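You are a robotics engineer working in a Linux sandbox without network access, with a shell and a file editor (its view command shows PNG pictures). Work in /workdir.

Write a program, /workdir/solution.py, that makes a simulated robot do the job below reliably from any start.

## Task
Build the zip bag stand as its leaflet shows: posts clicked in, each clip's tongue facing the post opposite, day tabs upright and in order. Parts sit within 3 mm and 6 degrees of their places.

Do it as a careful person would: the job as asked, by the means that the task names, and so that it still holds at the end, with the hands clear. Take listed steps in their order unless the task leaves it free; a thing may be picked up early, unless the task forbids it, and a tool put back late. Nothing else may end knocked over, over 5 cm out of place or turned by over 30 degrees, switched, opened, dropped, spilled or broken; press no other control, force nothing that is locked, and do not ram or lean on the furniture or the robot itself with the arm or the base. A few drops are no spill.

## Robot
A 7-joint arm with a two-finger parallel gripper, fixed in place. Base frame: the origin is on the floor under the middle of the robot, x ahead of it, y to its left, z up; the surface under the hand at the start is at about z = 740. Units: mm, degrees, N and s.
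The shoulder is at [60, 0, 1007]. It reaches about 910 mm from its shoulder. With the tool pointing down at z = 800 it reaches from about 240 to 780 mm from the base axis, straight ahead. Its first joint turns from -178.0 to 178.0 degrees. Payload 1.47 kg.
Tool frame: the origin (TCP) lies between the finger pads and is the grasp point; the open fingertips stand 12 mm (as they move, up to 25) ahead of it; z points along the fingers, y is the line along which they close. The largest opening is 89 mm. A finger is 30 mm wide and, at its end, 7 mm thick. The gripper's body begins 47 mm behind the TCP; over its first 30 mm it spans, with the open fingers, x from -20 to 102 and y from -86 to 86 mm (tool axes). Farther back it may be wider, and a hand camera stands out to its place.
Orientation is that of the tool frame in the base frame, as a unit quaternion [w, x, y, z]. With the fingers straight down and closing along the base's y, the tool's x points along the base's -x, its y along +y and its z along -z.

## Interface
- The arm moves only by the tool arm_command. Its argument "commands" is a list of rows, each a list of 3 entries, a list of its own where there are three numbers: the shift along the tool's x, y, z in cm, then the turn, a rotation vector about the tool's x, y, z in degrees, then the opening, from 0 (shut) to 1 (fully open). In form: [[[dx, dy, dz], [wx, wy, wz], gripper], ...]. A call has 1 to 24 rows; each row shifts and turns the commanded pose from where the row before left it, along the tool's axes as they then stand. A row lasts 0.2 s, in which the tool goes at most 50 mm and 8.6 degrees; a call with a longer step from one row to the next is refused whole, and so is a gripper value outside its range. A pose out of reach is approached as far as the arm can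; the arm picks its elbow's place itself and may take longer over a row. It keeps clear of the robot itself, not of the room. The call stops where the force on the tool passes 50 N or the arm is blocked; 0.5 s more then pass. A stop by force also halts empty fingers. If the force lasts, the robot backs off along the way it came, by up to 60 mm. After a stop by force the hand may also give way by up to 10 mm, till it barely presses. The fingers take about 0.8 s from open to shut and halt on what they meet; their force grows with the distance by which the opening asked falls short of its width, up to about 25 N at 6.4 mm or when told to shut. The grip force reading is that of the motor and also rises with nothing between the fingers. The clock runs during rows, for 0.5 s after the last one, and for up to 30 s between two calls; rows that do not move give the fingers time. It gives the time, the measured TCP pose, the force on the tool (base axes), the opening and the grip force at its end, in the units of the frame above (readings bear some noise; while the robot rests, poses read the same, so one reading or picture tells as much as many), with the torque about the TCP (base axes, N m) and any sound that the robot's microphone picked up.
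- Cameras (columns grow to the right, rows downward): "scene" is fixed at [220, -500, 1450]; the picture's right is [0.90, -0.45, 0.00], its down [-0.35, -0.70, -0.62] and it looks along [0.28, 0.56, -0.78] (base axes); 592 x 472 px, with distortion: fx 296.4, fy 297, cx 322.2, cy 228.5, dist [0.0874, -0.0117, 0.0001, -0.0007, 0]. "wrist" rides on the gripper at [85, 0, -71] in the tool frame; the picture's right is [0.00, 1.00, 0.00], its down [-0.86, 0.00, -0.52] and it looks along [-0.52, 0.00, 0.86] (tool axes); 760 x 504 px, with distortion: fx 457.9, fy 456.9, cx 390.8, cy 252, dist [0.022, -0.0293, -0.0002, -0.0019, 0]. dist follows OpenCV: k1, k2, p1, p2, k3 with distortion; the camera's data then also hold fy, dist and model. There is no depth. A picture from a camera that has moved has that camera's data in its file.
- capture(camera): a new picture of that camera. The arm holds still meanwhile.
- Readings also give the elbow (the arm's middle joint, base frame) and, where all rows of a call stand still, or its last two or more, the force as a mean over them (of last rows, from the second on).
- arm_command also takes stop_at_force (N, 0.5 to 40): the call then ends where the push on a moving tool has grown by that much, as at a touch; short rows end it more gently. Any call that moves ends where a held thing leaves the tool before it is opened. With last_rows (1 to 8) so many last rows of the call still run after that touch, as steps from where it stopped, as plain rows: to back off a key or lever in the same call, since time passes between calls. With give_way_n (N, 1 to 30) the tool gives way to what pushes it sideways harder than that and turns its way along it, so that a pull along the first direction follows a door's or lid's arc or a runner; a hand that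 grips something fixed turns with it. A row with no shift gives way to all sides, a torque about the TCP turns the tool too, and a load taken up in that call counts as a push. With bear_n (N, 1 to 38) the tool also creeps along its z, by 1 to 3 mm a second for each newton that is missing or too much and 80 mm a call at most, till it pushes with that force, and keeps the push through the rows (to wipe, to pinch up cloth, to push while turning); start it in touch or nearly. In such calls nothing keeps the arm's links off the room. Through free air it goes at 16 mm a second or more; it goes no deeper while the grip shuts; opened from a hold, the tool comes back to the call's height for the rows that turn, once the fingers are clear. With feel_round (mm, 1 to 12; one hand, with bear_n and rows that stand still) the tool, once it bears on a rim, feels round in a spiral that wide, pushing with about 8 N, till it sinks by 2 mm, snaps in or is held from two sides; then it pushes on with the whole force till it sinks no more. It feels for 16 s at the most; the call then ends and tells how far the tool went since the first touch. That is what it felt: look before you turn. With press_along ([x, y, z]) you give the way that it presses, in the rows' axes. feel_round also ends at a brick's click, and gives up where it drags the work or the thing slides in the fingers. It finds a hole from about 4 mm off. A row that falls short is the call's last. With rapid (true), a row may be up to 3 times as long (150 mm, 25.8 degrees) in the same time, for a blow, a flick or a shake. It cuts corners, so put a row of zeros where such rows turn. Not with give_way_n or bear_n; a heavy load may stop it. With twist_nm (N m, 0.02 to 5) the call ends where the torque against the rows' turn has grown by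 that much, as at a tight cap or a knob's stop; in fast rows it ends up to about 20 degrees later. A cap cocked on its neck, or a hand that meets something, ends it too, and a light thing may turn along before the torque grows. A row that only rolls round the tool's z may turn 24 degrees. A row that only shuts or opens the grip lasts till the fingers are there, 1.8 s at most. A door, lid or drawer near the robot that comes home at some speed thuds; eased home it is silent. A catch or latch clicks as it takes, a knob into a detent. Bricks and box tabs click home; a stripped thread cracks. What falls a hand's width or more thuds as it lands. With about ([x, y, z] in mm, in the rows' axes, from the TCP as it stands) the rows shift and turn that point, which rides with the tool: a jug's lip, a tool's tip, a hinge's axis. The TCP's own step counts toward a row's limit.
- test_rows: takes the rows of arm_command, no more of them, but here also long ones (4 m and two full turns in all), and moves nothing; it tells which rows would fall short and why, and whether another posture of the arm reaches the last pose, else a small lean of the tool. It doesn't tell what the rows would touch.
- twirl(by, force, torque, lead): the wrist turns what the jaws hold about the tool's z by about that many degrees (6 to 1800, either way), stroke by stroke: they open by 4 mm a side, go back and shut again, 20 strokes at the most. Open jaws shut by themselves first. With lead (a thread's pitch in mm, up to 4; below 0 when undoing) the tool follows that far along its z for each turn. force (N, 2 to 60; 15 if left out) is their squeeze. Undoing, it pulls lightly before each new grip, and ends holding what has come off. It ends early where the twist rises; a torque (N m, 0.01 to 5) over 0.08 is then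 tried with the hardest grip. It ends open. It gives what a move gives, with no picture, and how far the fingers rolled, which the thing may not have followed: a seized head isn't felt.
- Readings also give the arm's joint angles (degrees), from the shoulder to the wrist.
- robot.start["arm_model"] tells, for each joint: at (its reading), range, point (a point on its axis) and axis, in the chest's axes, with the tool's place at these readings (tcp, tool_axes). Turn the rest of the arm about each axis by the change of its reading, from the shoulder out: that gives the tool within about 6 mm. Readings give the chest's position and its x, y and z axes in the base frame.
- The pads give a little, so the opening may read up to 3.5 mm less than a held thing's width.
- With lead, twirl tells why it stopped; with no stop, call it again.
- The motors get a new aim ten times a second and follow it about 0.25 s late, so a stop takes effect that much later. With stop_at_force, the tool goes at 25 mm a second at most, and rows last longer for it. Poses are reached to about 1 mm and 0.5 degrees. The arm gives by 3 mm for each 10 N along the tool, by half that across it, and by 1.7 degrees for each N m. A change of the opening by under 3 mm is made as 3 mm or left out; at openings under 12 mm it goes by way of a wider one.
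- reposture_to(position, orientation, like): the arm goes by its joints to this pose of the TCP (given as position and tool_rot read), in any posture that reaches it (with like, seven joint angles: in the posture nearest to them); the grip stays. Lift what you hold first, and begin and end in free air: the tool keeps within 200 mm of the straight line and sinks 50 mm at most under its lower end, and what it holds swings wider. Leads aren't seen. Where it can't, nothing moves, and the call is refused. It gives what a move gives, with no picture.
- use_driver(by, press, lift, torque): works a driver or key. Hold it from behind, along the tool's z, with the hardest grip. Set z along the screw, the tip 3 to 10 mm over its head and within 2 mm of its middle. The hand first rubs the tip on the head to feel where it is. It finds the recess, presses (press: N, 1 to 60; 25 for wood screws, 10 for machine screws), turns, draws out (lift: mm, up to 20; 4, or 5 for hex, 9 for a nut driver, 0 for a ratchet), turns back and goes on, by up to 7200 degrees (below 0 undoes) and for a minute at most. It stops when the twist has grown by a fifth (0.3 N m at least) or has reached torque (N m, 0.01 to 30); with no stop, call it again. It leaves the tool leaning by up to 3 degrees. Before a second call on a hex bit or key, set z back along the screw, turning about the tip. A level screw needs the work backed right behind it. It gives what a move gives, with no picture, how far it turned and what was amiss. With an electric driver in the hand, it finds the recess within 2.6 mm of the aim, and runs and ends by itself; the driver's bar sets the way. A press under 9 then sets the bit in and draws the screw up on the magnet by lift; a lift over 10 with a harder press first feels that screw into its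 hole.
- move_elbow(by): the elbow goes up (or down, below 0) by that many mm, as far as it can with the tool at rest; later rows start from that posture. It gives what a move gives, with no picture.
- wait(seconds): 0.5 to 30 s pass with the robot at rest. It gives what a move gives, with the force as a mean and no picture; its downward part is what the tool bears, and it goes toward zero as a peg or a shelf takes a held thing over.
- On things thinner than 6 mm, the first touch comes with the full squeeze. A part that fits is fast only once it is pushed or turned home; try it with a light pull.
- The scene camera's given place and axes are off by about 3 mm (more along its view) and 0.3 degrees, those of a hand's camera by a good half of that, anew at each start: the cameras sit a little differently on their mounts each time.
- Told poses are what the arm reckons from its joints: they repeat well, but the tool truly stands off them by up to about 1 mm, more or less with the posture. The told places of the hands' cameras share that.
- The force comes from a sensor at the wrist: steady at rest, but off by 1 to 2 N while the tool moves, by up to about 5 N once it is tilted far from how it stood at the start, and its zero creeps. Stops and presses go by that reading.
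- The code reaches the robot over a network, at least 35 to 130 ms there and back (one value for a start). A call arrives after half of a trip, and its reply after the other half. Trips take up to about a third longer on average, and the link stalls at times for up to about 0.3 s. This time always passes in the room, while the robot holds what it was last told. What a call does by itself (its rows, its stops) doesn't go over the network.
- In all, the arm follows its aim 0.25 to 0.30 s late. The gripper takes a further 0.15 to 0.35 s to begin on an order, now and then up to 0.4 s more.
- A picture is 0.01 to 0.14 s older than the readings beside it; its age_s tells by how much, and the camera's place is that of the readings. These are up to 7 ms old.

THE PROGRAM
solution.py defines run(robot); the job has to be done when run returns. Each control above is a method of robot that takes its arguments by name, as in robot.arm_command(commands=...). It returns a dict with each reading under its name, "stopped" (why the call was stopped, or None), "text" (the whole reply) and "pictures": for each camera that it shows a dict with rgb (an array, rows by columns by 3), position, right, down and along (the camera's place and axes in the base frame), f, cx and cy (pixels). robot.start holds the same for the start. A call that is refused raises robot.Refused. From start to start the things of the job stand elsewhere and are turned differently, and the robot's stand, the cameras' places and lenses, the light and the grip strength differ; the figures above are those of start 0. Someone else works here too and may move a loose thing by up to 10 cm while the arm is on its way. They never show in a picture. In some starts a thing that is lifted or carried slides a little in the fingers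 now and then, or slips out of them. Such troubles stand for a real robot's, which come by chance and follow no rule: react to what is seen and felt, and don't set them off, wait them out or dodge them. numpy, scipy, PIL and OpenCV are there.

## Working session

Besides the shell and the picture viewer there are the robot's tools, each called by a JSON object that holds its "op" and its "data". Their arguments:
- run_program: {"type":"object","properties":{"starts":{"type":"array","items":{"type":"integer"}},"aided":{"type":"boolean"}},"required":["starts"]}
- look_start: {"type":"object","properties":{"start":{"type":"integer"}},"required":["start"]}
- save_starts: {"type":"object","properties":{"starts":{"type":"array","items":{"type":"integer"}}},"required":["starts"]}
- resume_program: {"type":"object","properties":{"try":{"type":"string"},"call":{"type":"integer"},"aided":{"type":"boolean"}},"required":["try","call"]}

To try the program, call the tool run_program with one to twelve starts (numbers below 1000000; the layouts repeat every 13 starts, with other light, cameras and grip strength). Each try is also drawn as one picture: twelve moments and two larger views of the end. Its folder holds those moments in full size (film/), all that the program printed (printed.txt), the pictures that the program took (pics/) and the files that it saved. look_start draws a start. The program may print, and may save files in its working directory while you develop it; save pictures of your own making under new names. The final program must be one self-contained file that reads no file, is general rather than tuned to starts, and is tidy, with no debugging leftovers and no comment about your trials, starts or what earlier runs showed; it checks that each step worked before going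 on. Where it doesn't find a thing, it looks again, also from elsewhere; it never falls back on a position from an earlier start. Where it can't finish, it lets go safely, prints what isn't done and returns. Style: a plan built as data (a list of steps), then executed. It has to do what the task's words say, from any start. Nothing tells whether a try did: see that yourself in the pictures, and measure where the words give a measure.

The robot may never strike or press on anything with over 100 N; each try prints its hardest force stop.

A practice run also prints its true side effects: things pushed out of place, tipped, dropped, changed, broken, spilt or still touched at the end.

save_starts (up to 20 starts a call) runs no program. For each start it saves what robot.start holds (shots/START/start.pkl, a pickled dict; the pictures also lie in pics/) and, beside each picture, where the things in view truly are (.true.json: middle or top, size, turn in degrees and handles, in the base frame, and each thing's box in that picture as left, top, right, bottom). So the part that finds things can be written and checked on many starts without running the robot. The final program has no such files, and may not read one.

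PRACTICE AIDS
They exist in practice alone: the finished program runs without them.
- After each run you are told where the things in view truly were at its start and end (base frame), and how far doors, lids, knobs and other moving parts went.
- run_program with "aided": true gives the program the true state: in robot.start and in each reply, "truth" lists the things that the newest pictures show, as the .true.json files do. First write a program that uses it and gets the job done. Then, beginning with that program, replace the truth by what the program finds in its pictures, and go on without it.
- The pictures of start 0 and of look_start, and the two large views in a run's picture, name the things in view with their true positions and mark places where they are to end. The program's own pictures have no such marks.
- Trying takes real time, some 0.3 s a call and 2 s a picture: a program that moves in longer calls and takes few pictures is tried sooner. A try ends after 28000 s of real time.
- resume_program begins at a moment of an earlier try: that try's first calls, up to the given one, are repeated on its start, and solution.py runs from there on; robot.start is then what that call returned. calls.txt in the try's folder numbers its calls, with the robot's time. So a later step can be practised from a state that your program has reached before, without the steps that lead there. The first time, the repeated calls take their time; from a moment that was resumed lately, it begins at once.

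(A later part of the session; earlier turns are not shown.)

```bash
cd /workdir; cat src/10_geometry* src/20_hand*
```

```text
"""Builds the zip bag stand as its leaflet shows.

The hand camera surveys the table. The kit's parts are found by fitting their shapes to the
pictures' edges, and all else becomes a cloud of obstacle points. Each step of PLAN is then
done by picking a part, seating it under force guard and checking it in a new picture.
Lengths are in mm, angles in degrees, forces in N, and poses are 4 x 4 matrices.
"""
import itertools
from collections import Counter, namedtuple

import cv2
import numpy as np
from scipy import ndimage
from scipy.sparse import csgraph
from scipy.spatial import cKDTree
from scipy.spatial.transform import Rotation

TABLE = 740.0
X, Y, Z = np.eye(3)
SAME = np.eye(4)
inverse = np.linalg.inv


# ---------------------------------------------------------------- geometry

def unit(vectors):
    return vectors / np.maximum(np.linalg.norm(vectors, axis=-1, keepdims=True), 1e-9)


def dot(a, b):
    return (a * b).sum(-1)


def frame(position=(0, 0, 0), axes=np.eye(3)):
    position = np.asarray(position, float)
    pose = np.zeros(np.broadcast_shapes(position.shape[:-1], axes.shape[:-2]) + (4, 4))
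    pose[..., :3, :3], pose[..., :3, 3], pose[..., 3, 3] = axes, position, 1
    return pose


def rotation(axis, degrees):
    cross = np.cross(np.eye(3), unit(np.asarray(axis, float))[..., None, :])
    angle = np.radians(degrees)[..., None, None]
    return np.eye(3) + np.sin(angle) * cross + (1 - np.cos(angle)) * (cross @ cross)


def spin(axis, degrees):
    return frame(axes=rotation(axis, degrees))


def raised(pose, height):
    return frame(np.multiply.outer(height, Z)) @ pose


def twist(motion):
    """The pose reached by a shift (first three numbers) and a rotation vector (last three)."""
    return frame(motion[..., :3], rotation(motion[..., 3:], np.linalg.norm(motion[..., 3:], axis=-1)))


def moved(pose, motion, axes=np.eye(3)):
    """The pose shifted along the given axes and turned about them at its own origin."""
    pivot = frame(pose[:3, 3], axes)
    return pivot @ twist(motion) @ inverse(pivot) @ pose


def turned(pose, vectors):
    return vectors @ np.swapaxes(pose[..., :3, :3], -1, -2)


def placed(pose, points):
    return turned(pose, points) + pose[..., None, :3, 3]


def apart(a, b):
    """The distance and the angle between poses."""
    cosine = ((a[..., :3, :3] * b[..., :3, :3]).sum((-1, -2)) - 1) / 2
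    return np.linalg.norm(a[..., :3, 3] - b[..., :3, 3], axis=-1), np.degrees(np.arccos(np.clip(cosine, -1, 1)))


def grid(*axes):
    return np.array(list(itertools.product(*axes)), float)


def spaced(low, high, step):
    """The middles of equal pieces of a span, each about one step long."""
    count = max(1, round((high - low) / step))
    return low + (np.arange(count) + 0.5) * (high - low) / count


# ---------------------------------------------------------------- shapes

FACES = np.array([[0, 1, 3, 2], [4, 6, 7, 5], [0, 4, 5, 1], [2, 3, 7, 6], [0, 2, 6, 4], [1, 5, 7, 3]])
NO_SOLIDS = np.zeros((0, 8, 3))


def block(x, y, z, at=(0, 0, 0), foot=None):
    """A box's corners. A span is a width or (low, high); foot is its width in x at the bottom."""
    corners = grid(*[(-span / 2, span / 2) if np.isscalar(span) else span for span in (x, y, z)])
    if foot:
        corners[::2, 0] = np.sign(corners[::2, 0]) * foot / 2
    return corners + at


def planes(solids):
    """The outward normals and the offsets of the blocks' faces."""
    faces = solids[:, FACES]
    normals = unit(np.cross(faces[:, :, 2] - faces[:, :, 0], faces[:, :, 3] - faces[:, :, 1]))
    return normals, dot(normals, faces[:, :, 0])


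def outside(points, solids):
    """How far points lie outside the nearest block; below zero they are inside."""
    normals, offsets = planes(solids)
    heights = points.reshape(-1, 3) @ normals.reshape(-1, 3).T - offsets.ravel()
    return heights.reshape(points.shape[:-1] + offsets.shape).max(-1).min(-1, initial=1e3)


def hidden(eye, points, solids):
    """Which points the blocks hide from the eye."""
    normals, offsets = planes(solids)
    rate = ((points - eye) @ normals.reshape(-1, 3).T).reshape((len(points),) + offsets.shape) + 1e-9
    along = (offsets - 0.1 - normals @ eye) / rate
    enter, leave = np.where(rate < 0, along, 0).max(-1), np.where(rate > 0, along, 1).min(-1)
    return (enter < leave).any(-1)


def surface(solids, step):
    """Points spread over the blocks' outer faces, and their normals."""
    points, normals = [], []
    for face, normal in zip(solids[:, FACES].reshape(-1, 4, 3), planes(solids)[0].reshape(-1, 3)):
        u, v = grid(*[np.linspace(0, 1, 2 + int(np.linalg.norm(face[k] - face[0]) / step)) for k in (1, 3)]).T
        points.append(np.stack([(1 - u) * (1 - v), u * (1 - v), u * v, (1 - u) * v], 1) @ face)
        normals.append(np.tile(normal, (len(u), 1)))
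    points, normals = np.vstack(points), np.vstack(normals)
    free = outside(points + 0.2 * normals, solids) > 0
    return points[free], normals[free]


class Shape:
    """A thing made of blocks, with its edges and colours as the camera should find them.

    holes are cut out of the solids, and the faces inside the dark blocks are darker than the rest.
    twins are the turns that leave the thing as it is, doubles those that leave it nearly so.
    rests are the turns in which it can lie on a level top; widths are its grip widths by axis.
    """

    def __init__(self, name, tint, solids, holes=NO_SOLIDS, dark=NO_SOLIDS, twins=(), doubles=(), rests=(), widths=None):
        self.name, self.tint, self.widths = name, tint, widths
        self.solids, self.holes, self.dark = np.array(solids), np.array(holes), np.array(dark)
        self.twins, self.doubles = np.array([SAME, *twins]), np.array([SAME, *doubles])
        self.corners = self.solids.reshape(-1, 3)
        self.radius = np.linalg.norm(self.corners, axis=1).max()
        self.rests = [raised(rest, -placed(rest, self.corners)[:, 2].min()) for rest in rests or [SAME]]
        self.skin = surface(self.solids, 3)[0]
        self.trace_edges()
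        points, normals = surface(self.solids, max(3, self.radius / 25))
        inner = cKDTree(self.edges).query(points)[0] > 1.9
        self.patches, self.patch_normals = points[inner], normals[inner]
        self.patch_dark = outside(self.patches, np.vstack([self.holes, self.dark])) < 0.1

    def filled(self, points):
        return (outside(points, self.solids) < 0) & (outside(points, self.holes) > 0)

    def trace_edges(self):
        """Samples the outer creases, the rims of holes and the borders of dark blocks."""
        samples = []
        blocks = np.vstack([self.solids, self.holes])
        for index, (corners, normals) in enumerate(zip(blocks, planes(blocks)[0])):
            for a, b in itertools.combinations(range(6), 2):
                if a // 2 != b // 2:
                    start, end = corners[np.intersect1d(FACES[a], FACES[b])]
                    length = np.linalg.norm(end - start)
                    samples += [(start + s * unit(end - start), unit(end - start), normals[a], normals[b],
                                 np.full(3, index >= len(self.solids)))
                                for s in spaced(0, length, max(3, length / 20, self.radius / 40))]
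        points, tangents, first, second, rim = np.array(samples).transpose(1, 0, 2)
        around = points[:, None] + 0.2 * grid((-1, 1), (-1, 1)) @ np.stack([first, second], 1)
        filled = self.filled(around)
        count, dark = filled.sum(1), (filled & (outside(around, self.dark) < 0)).sum(1)
        border = (count == 2) & (dark == 1) & (outside(around[:, 0], self.dark) < 0)
        keep = (count == 1) | border
        self.edges, self.tangents = points[keep], tangents[keep]
        self.sides, self.marked = np.stack([first, second], 1)[keep], (border | (rim[:, 0] > 0))[keep]


HALF_TURN = spin(Z, 180)
COLUMNS = (-115, 0, 115)
FAR, NEAR, FRONT = 60, -36, -68
SOCKETS, SLOTS = grid(COLUMNS, (FAR, NEAR), [0]), grid(COLUMNS, [FRONT], [0])
RINGS, RACK_SOCKETS, HOLDER_SLOTS = grid(COLUMNS, [0], [0]), grid((-29, 29), (-52, 0, 52), [0]), grid([0], (-38, 0, 38), [0])
MOUNTS = [block(31.8, 21.8, (18, 38), at) for at in SOCKETS] + [block(53.4, 11.8, (18, 30), at) for at in SLOTS]
POST_FOOT = block(22, 12, (-65, -45))

BASE = Shape("base", "wood", [block(340, 160, (0, 18))] + MOUNTS, dark=MOUNTS, doubles=[HALF_TURN])
RACK = Shape("post rack", "grey", [block(100, 136, (0, 8))] + [block(30, 20, (8, 30), at) for at in RACK_SOCKETS],
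             holes=[block(24, 14, (8, 30), at) for at in RACK_SOCKETS], twins=[HALF_TURN])
HOLDER = Shape("tab holder", "grey", [block(64, 104, (0, 6))] + [block(53, 11, (6, 20), at) for at in HOLDER_SLOTS],
               twins=[HALF_TURN])
POST = Shape("post", "white", [POST_FOOT, block(22, 12, (-45, 65)), block(30, 18, (-15, -9))], dark=[POST_FOOT],
             twins=[HALF_TURN], doubles=[spin(Y, 180)], rests=[spin(X, 92.3), SAME, spin(Y, 93.1)], widths={0: 22, 1: 12})
RAIL = Shape("rail", "grey", [block(33.6, 23.6, 14, at) for at in RINGS] + [block(81.4, 14, 14, (x, 0, 0)) for x in (-57.5, 57.5)],
             holes=[block(24.6, 14.6, 14, at) for at in RINGS], twins=[HALF_TURN, spin(X, 180), spin(Y, 180)],
             rests=[SAME, spin(X, 90)], widths={1: 14, 2: 14})
CLIP = Shape("clip", "green", [block(28.7, 26.6, (9.5, 13.5)), block(28.7, (-5.4, 13.3), (-13.5, 9.5)),
                               block(28, (-13.3, -8.4), (-11.5, 9.5), foot=16.5)],
             holes=[block(23.5, 13.5, (-13.5, 9.5), (0, 3.95, 0))],
             doubles=[frame(axes=axes) for axes in Rotation.create_group("O").as_matrix() if np.trace(axes) < 2.9],
             rests=[SAME, spin(X, 180), spin(X, 90), spin(X, -90), spin(Y, 90), spin(Y, -90)], widths={0: 28.7, 1: 26.6})
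TABS = MON, TUE, WED = [
    Shape(f"{day} tab", tint, [block(45, 4, 46)], twins=[HALF_TURN], rests=[SAME, spin(X, -90)], widths={0: 45, 1: 4})
    for day, tint in (("MON", "yellow"), ("TUE", "red"), ("WED", "blue"))]


# ---------------------------------------------------------------- the hand

WIDEST = 88.8
CAMERA = frame((85, 0, -71), np.array([[0, 1, 0], [-0.8566, 0, -0.5161], [-0.5161, 0, 0.8566]]).T)


def fingertip(width):
    """How far the fingertips stand ahead of the TCP at an opening."""
    return np.sqrt(55 ** 2 - (width / 2 - 9) ** 2) - 30


def fingers(width):
    """The fingers and their links as blocks in the tool frame."""
    sections = [(30, 0, 7, -18, 0), (30, 0, 12.3, -41, -18), (34, 1, 21, -55, -39), (34, 1, 36, -72, -52)]
    return np.array([block(across, sorted(side * (width / 2 + np.array([inner, outer]))), fingertip(width) + np.array([back, front]))
                     for across, inner, outer, back, front in sections for side in (-1, 1)])


def hand(width):
    """The fingers, the gripper's body, its plug, the wrist and the camera with its stalk."""
    body = [block(40, max(100, width + 76), (-100, -47)), block(76, 104, (-153, -77)), block((-66, -34), 50, (-140, -86)),
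            block(90, 90, (-295, -150)), block((30, 100), 18, (-118, -80)), placed(CAMERA, block(28, 28, (-28, 0)))]
    return np.vstack([fingers(width), body])


def balls(solids, largest=np.inf):
    """Spheres that fill the blocks: their centres and radii."""
    centres, radii = [], []
    for corners in solids:
        spans = corners[[4, 2, 1]] - corners[0]
        lengths = np.linalg.norm(spans, axis=1)
        radius = min(lengths.min() / 2, largest)
        steps = grid(*[np.linspace(radius, length - radius, 1 + int(np.ceil((length - 2.1 * radius) / (1.3 * radius))))
                       for length in lengths])
        centres.append(corners[0] + steps @ unit(spans))
        radii.append(np.full(len(steps), 1.12 * radius))
    return np.vstack(centres), np.concatenate(radii)
```

```bash
cd /workdir; cat src/50_arm*
```

```text
# ---------------------------------------------------------------- the arm

class Setback(Exception):
    """Something did not go as planned. The step may be tried again, after a new look around the place if one is given."""

    def __init__(self, reason, place=None):
        super().__init__(reason)
        self.place = place


class NoWay(Setback):
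    """The arm cannot get to a pose."""


def told_pose(reading):
    return frame(reading["position"], Rotation.from_quat(np.roll(reading["tool_rot"], -1)).as_matrix())


def angle_about(axis, start, end):
    return np.degrees(np.arctan2(np.cross(start, end) @ axis, dot(start, end) - (start @ axis) * (end @ axis)))


def two_turns(outer, inner, start, end, side):
    """The angles about two square axes that carry one vector into another; side picks one of two ways."""
    a, b = (end @ outer)[..., None], (start @ inner)[..., None]
    between = a * outer + b * inner + side[:, None] * np.sqrt(dot(end, end)[..., None] - a ** 2 - b ** 2 + 0j) * np.cross(outer, inner)
    between = np.where(between.imag == 0, between.real, np.nan)
    return angle_about(outer, between, end), angle_about(inner, start, between)


class Kinematics:
    """The arm's joints, from the model that the robot tells."""

    LINK_SHARES, LINK_RADII = np.linspace(0, 1, 6)[:, None], np.array([58.0, 58, 58, 64, 64, 64])

    def __init__(self, start):
        model = start["arm_model"]
        chest = frame(start["chest position"], np.array(start["chest axes"]).T)
        self.zero, self.tool = np.array(model["at"]), told_pose(start)
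        self.points, self.axes = placed(chest, np.array(model["point"])), unit(turned(chest, np.array(model["axis"])))
        self.shoulder, self.elbow, self.wrist = self.points[[1, 3, 5]]
        self.low, self.high = np.array(model["range"], float).T + [[4], [-4]]
        self.low[3], self.low[5], self.high[5] = 32, -45, 135
        self.refused = []
        self.span = np.linalg.norm(placed(self.joint(3, self.low[3] - self.zero[3]), self.wrist[None]) - self.shoulder)

    def joint(self, index, change):
        axes = rotation(self.axes[index], change)
        return frame(self.points[index] - axes @ self.points[index], axes)

    def chain(self, postures):
        return list(itertools.accumulate((self.joint(k, postures[..., k] - self.zero[k]) for k in range(7)), np.matmul))

    def sway(self, posture):
        """How the tool shifts and turns, in its own axes, for a degree more in each joint."""
        chain = np.array(self.chain(posture))
        chain = inverse(chain[6] @ self.tool) @ chain
        points, axes = placed(chain, self.points[:, None])[:, 0], turned(chain, self.axes[:, None])[:, 0]
        return np.hstack([np.radians(np.cross(points, axes)), axes]).T

    def forward(self, postures):
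        """The tool's poses, and the centres of spheres along the forearm from wrist to elbow."""
        chain = self.chain(postures)
        wrist, elbow = placed(chain[5], self.wrist[None]), placed(chain[3], self.elbow[None])
        return chain[6] @ self.tool, wrist + self.LINK_SHARES * (elbow - wrist)

    def in_reach(self, poses):
        wrist = placed(inverse(self.tool), self.wrist[None])[0]
        shoulder = turned(np.swapaxes(poses, -1, -2), (self.shoulder - poses[..., :3, 3])[..., None, :])[..., 0, :]
        return np.hypot(np.hypot(shoulder[..., 0], shoulder[..., 1]) - np.hypot(*wrist[:2]), shoulder[..., 2] - wrist[2]) < self.span

    @np.errstate(invalid="ignore")
    def postures(self, pose):
        """The postures that reach a pose, in closed form for each whole degree of the last joint."""
        axes, last = self.axes, np.arange(self.low[6], self.high[6]) - self.zero[6]
        chain = pose @ inverse(self.tool) @ self.joint(6, -last)
        reach = placed(chain, self.wrist[None])[:, 0] - self.shoulder
        picks = grid(np.nonzero(np.linalg.norm(reach, axis=1) < self.span)[0], (-1, 1), (-1, 1)).reshape(-1, 3)
        chain, reach, last = (values[picks[:, 0].astype(int)] for values in (chain[:, :3, :3], reach, last))
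        fore, upper = self.wrist - self.elbow, self.shoulder - self.elbow
        bend = angle_about(axes[3], fore, upper)
        cosine = (fore @ fore + upper @ upper - dot(reach, reach)) / (2 * np.linalg.norm(fore) * np.linalg.norm(upper))
        elbow = bend - np.sign(bend) * np.degrees(np.arccos(cosine))
        bent = rotation(axes[3], elbow)
        wrist = two_turns(axes[4], axes[5], (reach[:, None] @ chain)[:, 0], fore - upper @ bent, picks[:, 1])
        rest = chain @ np.swapaxes(bent @ rotation(axes[4], wrist[0]) @ rotation(axes[5], wrist[1]), 1, 2)
        shoulder = two_turns(axes[0], axes[1], axes[2], rest @ axes[2], picks[:, 2])
        roll = np.swapaxes(rotation(axes[0], shoulder[0]) @ rotation(axes[1], shoulder[1]), 1, 2) @ rest
        changes = np.stack([*shoulder, angle_about(axes[2], axes[3], roll @ axes[3]), elbow, *wrist, last], 1)
        postures = (changes + self.zero + 180) % 360 - 180
        return postures[((postures >= self.low) & (postures <= self.high)).all(1)]

    def strain(self, postures):
        """How awkward postures are: near the joints' limits, with the elbow low or far back, rolled, or refused before."""
        margins = np.minimum(postures - self.low, self.high - postures)
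        ahead, _, height = self.forward(postures)[1][:, -1].T
        return ((np.maximum(0, 1 - margins / 18) ** 2 @ [3, 3, 3, 1, 3, 2, 3]) + np.abs(postures[:, [2, 4]]).sum(1) / 250
                + np.maximum(0, 1250 - height) / 150 + 50 * (height < 1000) + np.maximum(0, 10 - ahead) / 25
                + sum(3 * (np.abs(postures - refused).max(1) < 25) for refused in self.refused))

    def column(self, pose, lift, obstacles, near):
        """The best posture at a height over a pose from which the tool can go straight down to it, and its cost."""
        upper, lower = self.postures(raised(pose, lift)), self.postures(pose)
        if len(upper) and len(lower):
            steps, nearest = cKDTree(lower).query(upper)
            costs = (self.strain(upper) + self.strain(lower)[nearest]) / 2 + (steps / 50) ** 2 + np.abs(upper - near).max(1) / 300
            for index in np.argsort(costs)[:60:4]:
                links = self.forward(np.array([upper[index], lower[nearest[index]]]))[1]
                if costs[index] < 12 and obstacles.room(links, self.LINK_RADII, 12).min() >= 12:
                    return upper[index], costs[index]
        return None, np.inf


class Arm:
    """Moves the robot, and keeps track of the pose that it was last told to hold."""

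    HOME = np.array([430.0, 0.0])

    def __init__(self, robot):
        self.robot, self.reading, self.kinematics = robot, robot.start, Kinematics(robot.start)
        self.errors = np.zeros(13)
        self.told_aim, self.opening = told_pose(self.reading), min(self.width, WIDEST)

    def error(self, posture):
        """How the tool truly stands, seen from its told pose."""
        return twist(self.kinematics.sway(posture) @ self.errors[:7])

    @property
    def pose(self):
        return told_pose(self.reading) @ self.error(self.joints)

    @property
    def aim(self):
        return self.told_aim @ self.error(self.joints)

    @property
    def joints(self):
        return np.array(self.reading["joint angles"], float)

    @property
    def width(self):
        return self.reading["width"]

    def view(self, held=NO_SOLIDS):
        """Takes a picture. Later moves count from the camera's told place, which takes the arm's sag out of them."""
        picture = self.robot.capture(camera="wrist")["pictures"]["wrist"]
        view = View(picture, np.vstack([fingers(self.width), held]), self.kinematics.sway(self.joints), self.errors)
        self.told_aim = view.told
        return view

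    def grip(self, width):
        self.opening = float(np.clip(width, 0, WIDEST))
        self.reading = self.robot.arm_command(commands=[[[0, 0, 0], [0, 0, 0], self.opening / WIDEST]])

    def glide(self, target, stride=40, **guard):
        """Goes straight to a pose by strides. Returns the sounds heard; a stop leaves the aim where the tool got to."""
        start, target = self.told_aim, target @ inverse(self.error(self.joints))
        way = target[:3, 3] - start[:3, 3]
        turn = Rotation.from_matrix(start[:3, :3].T @ target[:3, :3]).as_rotvec(degrees=True)
        count = int(max(np.linalg.norm(way) / stride, np.linalg.norm(turn) / 7)) + 1
        rows = [[(way @ start[:3, :3] @ rotation(turn, np.linalg.norm(turn) * k / count) / count / 10).tolist(),
                 (turn / count).tolist(), self.opening / WIDEST] for k in range(count)]
        rows += [] if guard else [[[0, 0, 0], [0, 0, 0], self.opening / WIDEST]]
        self.told_aim, heard = target, ""
        for first in range(0, len(rows), 24):
            self.reading = self.robot.arm_command(commands=rows[first:first + 24], **guard)
            heard += str(self.reading.get("heard", ""))
            if self.reading["stopped"]:
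                here = told_pose(self.reading)
                share = (here[:3, 3] - start[:3, 3]) @ way / max(way @ way, 1e-9)
                self.told_aim = frame(start[:3, 3] + share * way, target[:3, :3]) if guard else here
                break
        return heard

    def reach(self, target, stride=40):
        """Glides to a pose in free air and tells whether the tool got there."""
        for _ in range(2):
            self.glide(target, stride)
            distance, angle = apart(self.pose, target)
            if self.reading["stopped"] or (distance < 2.5 and angle < 1.5):
                return not self.reading["stopped"]
            self.told_aim = told_pose(self.reading)
        return False

    def feel(self, target, force=4, stride=3):
        """Glides slowly towards a pose till something pushes back, and tells how far short of it the tool is."""
        self.glide(target, stride, stop_at_force=force)
        return apart(self.pose, target)[0]

    def feel_round(self, radius, force):
        """Bears down on a rim and feels round in a spiral till the tool sinks."""
        self.reading = self.robot.arm_command(commands=[[[0, 0, 0], [0, 0, 0], self.opening / WIDEST]], bear_n=force,
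                                              feel_round=radius, press_along=(-self.told_aim[2, :3]).tolist())
        self.told_aim = frame(self.reading["position"], self.told_aim[:3, :3])

    def relax(self, lift=0.3):
        """Takes the strain off the tool where it stands."""
        self.glide(raised(self.pose, lift))

    def clear_way(self, start, end, body, obstacles):
        """Whether the straight way between two postures keeps its distance; near its ends it may be as close as they are."""
        def spheres(count):
            poses, links = self.kinematics.forward(np.linspace(start, end, count))
            return np.concatenate([placed(poses, body[0]), links], 1)

        travel = np.linalg.norm(np.diff(spheres(9), axis=0), axis=2).max(1).sum()
        count = int(travel / 14) + 3
        room = obstacles.room(spheres(count), np.r_[body[1], Kinematics.LINK_RADII], 30)
        gone = np.linspace(0, travel, count)
        return (room >= np.minimum(28, np.minimum(room[0] + 0.15 * gone, room[-1] + 0.15 * gone[::-1]) - 2)).all()

    def waypoints(self, posture, body, obstacles):
        """Postures with room to spare above a posture and towards the middle of the workspace."""
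        pose = self.kinematics.forward(posture)[0]
        inward = np.r_[unit(self.HOME - pose[:2, 3]), 0]
        for up, back in ((60, 0), (130, 0), (50, 50), (120, 110), (220, 60), (200, 220)):
            options = self.kinematics.postures(frame(up * Z + back * inward) @ pose)
            if len(options):
                option = options[np.linalg.norm(options - posture, axis=1).argmin()]
                there, links = self.kinematics.forward(option)
                if obstacles.room(np.vstack([placed(there, body[0]), links]), np.r_[body[1], Kinematics.LINK_RADII], 30) > 22:
                    yield option

    def route(self, goal, body, obstacles, refused):
        """The shortest chain of postures from here to the goal whose legs are all clear."""
        start = self.joints
        if not refused and self.clear_way(start, goal, body, obstacles):
            return [goal]
        nodes = np.array([start, goal] + [node for near in (start, goal, (start + goal) / 2) for node in self.waypoints(near, body, obstacles)])
        lengths = np.linalg.norm((nodes[:, None] - nodes) * [1.5, 2, 1, 1.5, 0.7, 1, 0.4], axis=2) + 15
        for a, b in refused:
            lengths[np.ix_(np.abs(nodes - a).max(1) < 8, np.abs(nodes - b).max(1) < 8)] = 0
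        checked = set()
        while True:
            previous = csgraph.dijkstra(lengths, indices=0, return_predecessors=True)[1]
            if previous[1] < 0:
                raise NoWay("there is no clear way")
            path = [1]
            while path[0] != 0:
                path.insert(0, previous[path[0]])
            for leg in zip(path, path[1:]):
                if leg not in checked and not self.clear_way(*nodes[list(leg)], body, obstacles):
                    lengths[leg] = 0
                    break
                checked.add(leg)
            else:
                return list(nodes[path[1:]])

    def pieces(self, start, end):
        """Cuts a leg into pieces on which the tool neither swings wide nor sinks."""
        places = self.kinematics.forward(np.linspace(start, end, 13))[0][:, :3, 3]
        swing = np.linalg.norm(places - np.linspace(places[0], places[-1], 13), axis=1).max()
        if swing < 110 and places[:, 2].min() > places[[0, -1], 2].min() - 25:
            return [end]
        return self.pieces(start, (start + end) / 2) + self.pieces((start + end) / 2, end)

    def travel(self, pose, lift, body, obstacles):
        """Goes by the joints and around the obstacles to a height over a pose, from where it can go straight down."""
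        refused = []
        for _ in range(10):
            posture, _ = self.kinematics.column(pose, lift, obstacles, self.joints)
            if posture is None:
                raise NoWay("the place is out of reach")
            try:
                for node in self.route(posture, body, obstacles, refused):
                    leg = (self.joints, node)
                    for piece in self.pieces(*leg):
                        self.jump(raised(pose, lift) if np.array_equal(piece, posture) else self.kinematics.forward(piece)[0], piece)
                return
            except self.robot.Refused:
                refused.append(leg)
                self.kinematics.refused.append(piece)
        raise NoWay("the arm finds no way there")

    def jump(self, target, posture):
        target = target @ inverse(self.error(posture))
        quaternion = np.roll(Rotation.from_matrix(target[:3, :3]).as_quat(), 1)
        self.reading = self.robot.reposture_to(position=target[:3, 3].tolist(), orientation=quaternion.tolist(), like=posture.tolist())
        self.told_aim = told_pose(self.reading) if self.reading["stopped"] else target
        if self.reading["stopped"]:
            raise Setback(self.reading["stopped"], self.pose[:3, 3])
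```

```bash
cd /workdir; cat src/70_build*
```

```text
# ---------------------------------------------------------------- the job

Step = namedtuple("Step", "what shape seat entry push")
SIDES, ROWS = dict(zip(COLUMNS, ("left", "middle", "right"))), {FAR: "back", NEAR: "front"}

# The leaflet's steps in order: the part's seat in the base's frame, how far it slides in, and the push that ends it.
PLAN = (
    [Step(f"{ROWS[y]} {SIDES[x]} post", POST, frame((x, y, 83)), 20, 24) for y in ROWS for x in SIDES]
    + [Step(f"{ROWS[y]} rail", RAIL, frame((0, y, 81)), 74, 8) for y in ROWS]
    + [Step(f"{ROWS[y]} {SIDES[x]} clip", CLIP, frame((x, y, 139.6)) @ facing @ frame(-3.95 * Y), 22, 12)
       for y, facing in ((FAR, SAME), (NEAR, HALF_TURN)) for x in SIDES]
    + [Step(tab.name, tab, frame((x, FRONT, 41)), 12, 6) for tab, x in zip(TABS, COLUMNS)])

NEARLY = np.array([3, 3, 0.3, 0.2, 0.2, 3])
STANDING = np.array([3, 3, 0.5, 0.05, 0.05, 1])
IN_HAND = np.array([8, 0.7, 8, 0.5, 8, 0.5])
SEATED = np.array([2, 2, 2, 2, 2, 2])


class Builder:
    """Looks, picks and seats. While a part is held, grip is its pose in the tool frame."""

    EYE_HEIGHT = 1170

    def __init__(self, robot):
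        self.arm, self.world = Arm(robot), World()
        self.held, self.grip, self.held_width, self.misses = None, SAME, 0.0, 0
        self.done, self.doubts = {}, []
        self.chance = np.random.default_rng(0)

    @property
    def load(self):
        """The blocks of the held part in the tool frame."""
        return placed(self.grip, self.held.shape.solids) if self.held else NO_SOLIDS

    @property
    def body(self):
        return balls(np.vstack([hand(self.arm.opening), self.load]))

    # ------------------------------------------------------------ getting about

    def headroom(self, pose, least, body, obstacles):
        """The lowest height over a pose, from the least on, at which the hand has room all round."""
        heights = least + np.arange(0.0, 110, 10)
        tools = raised(pose, heights)
        room = obstacles.room(placed(tools, body[0]), body[1], 18)
        return heights[np.where(self.arm.kinematics.in_reach(tools), room, -np.inf).argmax()]

    def rise_clear(self, body, obstacles):
        height = self.headroom(self.arm.aim, 0, body, obstacles)
        if height:
            self.arm.feel(raised(self.arm.aim, height), 8, 5)

    def set_opening(self, width):
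        """Opens or shuts the empty fingers, after rising till they have room for that."""
        if abs(width - self.arm.opening) > 1:
            sweep = [hand(width)] + [fingers(between) for between in np.linspace(self.arm.opening, width, 5)]
            self.rise_clear(balls(np.vstack(sweep)), self.world.obstacles())
            self.arm.grip(width)

    def go_above(self, pose, lift, obstacles=None):
        """Takes the tool to a height over a pose, in a posture from which it can go straight down."""
        arm, body, obstacles = self.arm, self.body, obstacles or self.world.obstacles([self.held])
        self.rise_clear(body, obstacles)
        self.check_hold()
        height = self.headroom(pose, lift, body, obstacles)
        if height == lift or arm.kinematics.column(pose, height, obstacles, arm.joints)[0] is None:
            arm.travel(pose, lift, body, obstacles)
        else:
            arm.travel(pose, height, body, obstacles)
            if arm.feel(raised(pose, lift), 5, 5) > 5:
                raise Setback("the way down is not free", pose[:3, 3])

    # ------------------------------------------------------------ looking

    def look(self, eye, target, heading, obstacles):
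        """Takes a picture from an eye point, with the picture's top towards a heading; None if the hand cannot get there."""
        along = unit(target - eye)
        right = unit(np.cross(along, rotation(Z, heading)[:, 0]))
        pose = frame(eye, np.array([right, np.cross(along, right), along]).T) @ inverse(CAMERA)
        centres, radii = self.body
        if obstacles.room(placed(pose, centres), radii, 30) < 30:
            return None
        try:
            self.go_above(pose, 0, obstacles)
        except NoWay:
            return None
        return self.arm.view(self.load)

    def look_around(self, target, distance, headings):
        obstacles = self.world.obstacles([self.held])
        views = [self.look(target + distance * rotation(Z, heading) @ [0.5, 0, 0.87], target, heading, obstacles) for heading in headings]
        return [view for view in views if view]

    def scan(self, area):
        """Pictures from an uneven grid over an area; where the hand cannot be overhead, it looks from further in."""
        views, obstacles = [], self.world.obstacles([self.held])
        if not self.held:
            self.set_opening(0)
        for row, x in enumerate(spaced(*area[:, 0], 115)):
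            for y in spaced(*area[:, 1], 120)[::(-1) ** row]:
                spot = np.array([x, y]) + self.chance.uniform(-22, 22, 2)
                for share in (0, 0.15, 0.3, 0.45):
                    eye = np.r_[spot + share * (Arm.HOME - spot), self.EYE_HEIGHT]
                    view = self.look(eye, np.r_[(spot + eye[:2]) / 2, TABLE], 0, obstacles)
                    if view:
                        views.append(view)
                        break
        return views

    def survey(self):
        """Maps the table, corrects the camera's place on the hand by the base's edges, and finds the kit."""
        world, arm = self.world, self.arm
        arm.reach(raised(arm.aim, max(0, 1080 - arm.aim[2, 3])))
        views = self.scan(np.array([[380.0, -340], [800, 380]]))
        world.map_walls(views)
        views += self.scan(np.array([[380.0, -580], [800, -340]])) + self.scan(np.array([[800.0, -340], [900, 380]]))
        world.map_walls(views)
        if not world.find_base(views, WORKSPACE):
            raise Setback("the base was not found")
        self.make_map(views, self.look_around(world.base.place, 400, (-130, -65, 65, 130)))

    def make_map(self, views, around):
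        world, arm = self.world, self.arm
        arm.errors = calibrate([world.base], views + around, arm.errors, (8, 5, 3, 2, 1.5, 1))
        world.find_parts(views, WORKSPACE)
        arm.errors = calibrate(world.things, views + around, arm.errors, (3, 2, 1.5, 1))
        world.find_parts(views, WORKSPACE)
        world.find_clutter(views, WORKSPACE)

    def rescan(self, area):
        """Maps an area anew."""
        world = self.world
        views = self.scan(np.clip(area, [380, -640], [900, 440]))
        if within(world.base.place, area + [[-120], [120]]):
            world.find_base(views, np.clip(area + [[-250], [250]], *WORKSPACE))
        world.find_parts(views, area, self.held)
        world.find_clutter(views, area, self.held)

    def locate_base(self, views):
        """Corrects the base's pose by fresh views."""
        world = self.world
        others = np.vstack([world.solids(world.base.pose, [world.base, self.held] + world.built), placed(self.arm.pose, self.load)])
        match = fit(Assembly(world.built), world.base.pose, views, others, STANDING, reaches=(4, 3, 2, 1.2, 0.8, 0.6))
        if match.support < 0.55:
            raise Setback("the base is not where it was seen", world.base.place)
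        world.move_base(match.pose)

    # ------------------------------------------------------------ choosing a grasp

    def goals(self, step):
        return self.world.base.pose @ step.seat @ step.shape.twins

    def free_spot(self):
        """A place on the table in front of the robot with room around it."""
        spots = grid(range(360, 500, 20), range(-300, 300, 20), [TABLE + 10])
        room = np.minimum(170, self.world.obstacles([self.held]).tree.query(spots)[0])
        return spots[(room - 0.05 * np.linalg.norm(spots[:, :2] - Arm.HOME, axis=1)).argmax()] - 10 * Z

    def layings(self, shape, rest):
        """The poses in which a part may be laid down on a free spot."""
        return (frame(self.free_spot()) @ spin(Z, np.arange(0.0, 360, 90))[:, None] @ rest @ shape.twins[:2]).reshape(-1, 4, 4)

    def plan_relay(self, thing, step, limit):
        """A grasp that lays a part down where, or in such a way that, it is easier to take to its seat."""
        halfway = None
        for rest in thing.shape.rests:
            grasp = plan_grasp(thing, self.layings(thing.shape, rest), self.world, self.arm, limit)
            if grasp:
                pose, thing.pose = thing.pose, grasp.goal
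                onward = plan_grasp(thing, self.goals(step), self.world, self.arm)
                thing.pose = pose
                if onward:
                    return grasp
                if not halfway and rest[2, 2] > pose[2, 2] + 0.5:
                    halfway = grasp
        return halfway

    def choose(self, step):
        """The best grasp of any loose part for a step, and whether it leads straight to the seat."""
        parts, direct, relay = self.world.loose(step.shape), None, None
        for part in sorted(parts, key=lambda part: np.linalg.norm(part.place[:2] - Arm.HOME)):
            direct = plan_grasp(part, self.goals(step), self.world, self.arm, direct.cost - 0.5 if direct else 40) or direct
        for part in parts if not direct or direct.cost > 7 else []:
            relay = self.plan_relay(part, step, relay.cost if relay else direct.cost - 4 if direct else 40) or relay
        if not direct and not relay:
            raise Setback(f"no {step.shape.name} can be taken", WORKSPACE)
        return relay or direct, not relay

    def placing(self, goals):
        """The index of the goal that is best reached with the part as it is held, or None."""
        obstacles, hold, costs = self.world.obstacles([self.held]), inverse(self.grip), []
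        for goal in goals:
            cost = placings(hold[None], self.held_width, goal[None], obstacles, self.arm.kinematics)[2].min(initial=np.inf)
            costs.append(cost + self.arm.kinematics.column(goal @ hold, CLEARING, obstacles, self.arm.joints)[1])
        return int(np.argmin(costs)) if np.isfinite(min(costs)) else None

    # ------------------------------------------------------------ taking up and laying down

    def pick(self, grasp):
        """Takes a part up, after a close look at how it lies."""
        arm, world, thing = self.arm, self.world, grasp.thing
        thing.failed_grasps.append(grasp.pick)
        self.set_opening(grasp.opening)
        self.go_above(grasp.pick, HOVER)
        match = world.recognise(thing.shape, thing.pose, [arm.view()], [thing], NEARLY, loyalty=0.12)
        if match.support < 0.5:
            raise Setback(f"the {thing.shape.name} is not where it was seen", thing.place)
        (distance, angle), before, thing.pose = apart(match.pose, thing.pose), thing.pose, match.pose
        if distance > 5 or angle > 6:
            raise Setback(f"the {thing.shape.name} lies otherwise than it seemed")
        yaw = Rotation.from_matrix(thing.pose[:3, :3] @ before[:3, :3].T).as_rotvec(degrees=True)[2]
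        pick = frame(thing.place) @ spin(Z, yaw) @ frame(-before[:3, 3]) @ grasp.pick
        arm.reach(raised(pick, HOVER))
        if arm.feel(raised(pick, 6)) > 4 or arm.feel(pick, stride=1.2) > 3:
            raise Setback("the fingers met something", thing.place)
        if arm.reading["stopped"]:
            arm.relax(1.2)
        arm.grip(0)
        if abs(arm.width - grasp.width) > 2.5:
            arm.grip(grasp.opening)
            raise Setback(f"the fingers did not close squarely on the {thing.shape.name}", thing.place)
        self.held, self.grip, self.held_width, self.misses = thing, inverse(grasp.hold), arm.width, 0
        thing.failed_grasps.clear()
        self.lift()
        self.measure_grip(arm.view())

    def lift(self):
        """Raises the held part, first drawing it aside if it lies under something."""
        arm, (centres, radii) = self.arm, balls(placed(self.arm.aim, self.load))
        shifts = np.vstack([np.zeros(3)] + [distance * rotation(Z, np.arange(0.0, 360, 45))[:, 0] for distance in (7, 14)])
        column = centres + shifts[:, None, None] + np.multiply.outer([6, 14, 24, 36, 50], Z)[:, None]
        if Obstacles(self.world.clutter, TABLE).gap(column[0], radii, 1).min() < 1:
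            room = self.world.obstacles([self.held]).gap(column, radii, 3).min(1)
            arm.feel(frame(shifts[(room - 0.1 * np.linalg.norm(shifts, axis=1)).argmax()] + 2 * Z) @ arm.aim, 6, 2)
        arm.feel(raised(arm.aim, HOVER), 10, 5)
        self.check_hold()

    def check_hold(self):
        if self.held and self.arm.width < self.held_width - 3.5:
            self.world.things.remove(self.held)
            name, self.held = self.held.shape.name, None
            raise Setback(f"the {name} slipped out", self.arm.pose[:3, 3])

    def measure_grip(self, view):
        """Finds how the held part sits between the fingers, trying further afield if it has slid."""
        shape, pads = self.held.shape, frame((0, 0, 15))
        best = Match(SAME, 0.0)
        for x, z, angle in sorted(grid((0, -7, 7), (0, -7, 7), (0, -12, 12, -25, 25, -45, 45)), key=lambda slide: np.abs(slide).sum()):
            guess = view.tool @ pads @ frame((x, 0, z)) @ spin(Y, angle) @ inverse(pads) @ self.grip
            match = fit(shape, guess, [view], spread=IN_HAND, axes=view.tool[:3, :3], reaches=(3, 2, 1.2, 0.8, 0.6))
            best = match if match.support > best.support + 0.04 else best
            if best.support > 0.75:
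                break
        if best.support < 0.5:
            self.misses += 1
            raise Setback(f"the {shape.name} cannot be made out in the fingers")
        self.grip = inverse(view.tool) @ best.pose

    def release(self):
        """Lets the held part go where it is and rises clear of it. Returns a picture taken on the way."""
        arm, thing = self.arm, self.held
        arm.relax()
        thing.pose, self.held = arm.pose @ self.grip, None
        arm.grip(self.held_width + 10)
        arm.feel(raised(arm.aim, 30), 8, 5)
        view = arm.view()
        arm.feel(raised(arm.aim, CLEARING - 30), 8, 5)
        return view

    def lay_down(self, goal=None):
        """Lays the held part on a free spot, at the given pose or else however suits the grip."""
        arm, thing = self.arm, self.held
        for goals in [] if goal is not None else [self.layings(thing.shape, rest) for rest in thing.shape.rests]:
            index = self.placing(goals)
            if index is not None:
                goal = goals[index]
                break
        if goal is None:
            put = frame(self.free_spot()) @ spin(X, 180)
            goal = put @ self.grip
            goal = raised(goal, TABLE - np.vstack([placed(goal, thing.shape.corners), placed(put, fingers(0)[0])])[:, 2].min())
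        put = goal @ inverse(self.grip)
        self.go_above(put, CLEARING)
        arm.feel(raised(put, 4))
        arm.feel(raised(put, -3), 3, 1)
        self.check_hold()
        match = self.world.recognise(thing.shape, goal, [self.release()], [thing], loyalty=0.12)
        if match.support < 0.5:
            raise Setback(f"the {thing.shape.name} did not stay where it was laid", thing.place)
        thing.pose = match.pose

    # ------------------------------------------------------------ seating

    def line_up(self, step):
        """Brings the held part just over its seat, by pictures that show both. Returns the tool's pose for the seat."""
        arm, twin = self.arm, self.placing(self.goals(step))
        if twin is None:
            self.misses += 2
            raise Setback("the grip does not suit the seat")
        put = self.goals(step)[twin] @ inverse(self.grip)
        self.go_above(put, CLEARING)
        for _ in range(3):
            arm.feel(raised(put, step.entry + 10), 4, 5)
            self.check_hold()
            view = arm.view()
            self.measure_grip(view)
            self.locate_base([view])
            before, put = put, self.goals(step)[twin] @ inverse(self.grip)
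            distance, angle = apart(before, put)
            if distance < 4 and angle < 3:
                arm.feel(raised(put, step.entry + 7))
                return put
            if distance > 12 or angle > 10:
                break
            arm.feel(raised(put, step.entry + 20))
        raise Setback("the part or the base has shifted")

    def slide_in(self, step, put):
        """Slides the held part down into its seat, feeling round for the opening if it lands on the rim."""
        arm = self.arm
        short = arm.feel(raised(put, 2), 5, 2)
        if abs(short + 2 - step.entry) < 5:
            arm.feel_round(2.5, 8)
            arm.relax()
            put = raised(arm.aim, put[2, 3] - arm.aim[2, 3])
            short = arm.feel(raised(put, 2), 5, 2)
        return put if short < 3.5 else None

    def seat(self, step):
        """Slides the held part into its seat, pushes it home and lets it go."""
        arm, thing, over = self.arm, self.held, self.line_up(step)
        put, heard = self.slide_in(step, over), ""
        self.check_hold()
        if put is not None:
            heard = arm.glide(raised(put, -step.push / 1.5 - 4), 1.5, stop_at_force=step.push)
        if put is None or not arm.reading["stopped"]:
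            self.misses += 1
            arm.relax()
            arm.feel(raised(over, step.entry + 15), 12)
            raise Setback("the part did not find its seat", thing.place if self.misses > 1 else None)
        view = self.release()
        thing.seat, self.done[step.what] = step.seat, thing
        self.world.move_base(self.world.base.pose)
        if step.shape is POST and "snap" not in heard:
            self.press(step)
        if not self.is_seated(step, [view]):
            self.inspect([step], thing.place, 300)

    def press(self, step):
        """Presses on a part's top with the shut fingers."""
        arm, thing, obstacles = self.arm, self.done[step.what], self.world.obstacles()
        top = frame(np.r_[thing.place[:2], thing.solids[..., 2].max() + fingertip(0)])
        tools = top @ spin(Z, np.arange(0.0, 360, 90)) @ spin(X, 180)
        tool = min(tools, key=lambda tool: arm.kinematics.column(tool, 40, obstacles, arm.joints)[1])
        self.set_opening(0)
        self.go_above(tool, 40)
        arm.feel(raised(tool, -2), 4, 2)
        heard = arm.glide(raised(arm.aim, -25), 1.5, stop_at_force=1.4 * step.push)
        arm.relax()
        arm.reach(raised(tool, 50))
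        return "snap" in heard

    def is_seated(self, step, views):
        """Whether the views show a step's part at its seat."""
        thing = self.done[step.what]
        match = self.world.recognise(thing.shape, thing.pose, views, [thing], SEATED, loyalty=0.12)
        distance, angle = apart(match.pose, thing.pose)
        return match.support > 0.5 and distance < 2.5 and angle < 5

    def inspect(self, steps, target, distance):
        """Looks at built parts from several sides; those that are not at their seats count as loose again."""
        self.set_opening(0)
        views = self.look_around(target, distance, (-140, -70, 0, 70, 140))
        self.locate_base(views)
        amiss = [step for step in steps if not self.is_seated(step, views)]
        for step in amiss:
            self.done.pop(step.what).seat = None
        if amiss:
            raise Setback("not in its seat: " + ", ".join(step.what for step in amiss), target)

    # ------------------------------------------------------------ the whole

    def recover(self):
        """Gets the hand out into the open and looks at the places in doubt."""
        arm = self.arm
        self.check_hold()
        arm.relax()
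        arm.feel(raised(arm.aim, np.clip(900 - arm.aim[2, 3], 1, 80)), 12, 5)
        if self.held and self.misses > 1:
            self.doubts.append(self.free_spot())
            self.lay_down()
        while self.doubts:
            place = self.doubts[-1]
            self.rescan(place if place is WORKSPACE else place[:2] + [[-165], [165]])
            self.doubts = [other for other in self.doubts if other is WORKSPACE is not place
                           or place is not WORKSPACE and np.linalg.norm((other - place)[:2]) > 60]

    def do(self, step):
        while not self.held:
            grasp, direct = self.choose(step)
            self.pick(grasp)
            if not direct:
                self.lay_down(grasp.goal)
        self.seat(step)

    def build(self):
        """Works through the plan, taking it up again after each setback, till all is checked or too much has gone wrong."""
        setbacks = Counter()
        while setbacks[len(self.done)] < 12:
            try:
                if self.world.floor > TABLE:
                    self.survey()
                elif setbacks:
                    self.recover()
                for step in PLAN:
                    if step.what not in self.done:
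                        self.do(step)
                self.inspect(PLAN, self.world.base.place + 70 * Z, 380)
                return True
            except Setback as setback:
                print(f"After {len(self.done)} parts: {setback}")
                setbacks[len(self.done)] += 3 if setback.place is WORKSPACE else 1
                self.doubts += [] if setback.place is None else [setback.place]
        return False

    def withdraw(self):
        """Lays down what is held and takes the hand up and away."""
        if self.held:
            self.lay_down()
        self.go_above(frame((*Arm.HOME, 1050)) @ spin(X, 180), 0)


def run(robot):
    builder = Builder(robot)
    checked = builder.build()
    try:
        builder.withdraw()
    except Setback as setback:
        print(f"On withdrawing: {setback}")
    missing = [step.what for step in PLAN if step.what not in builder.done]
    print("The stand is built." if checked else "Not done: " + ", ".join(missing + ["the last check"]))
```

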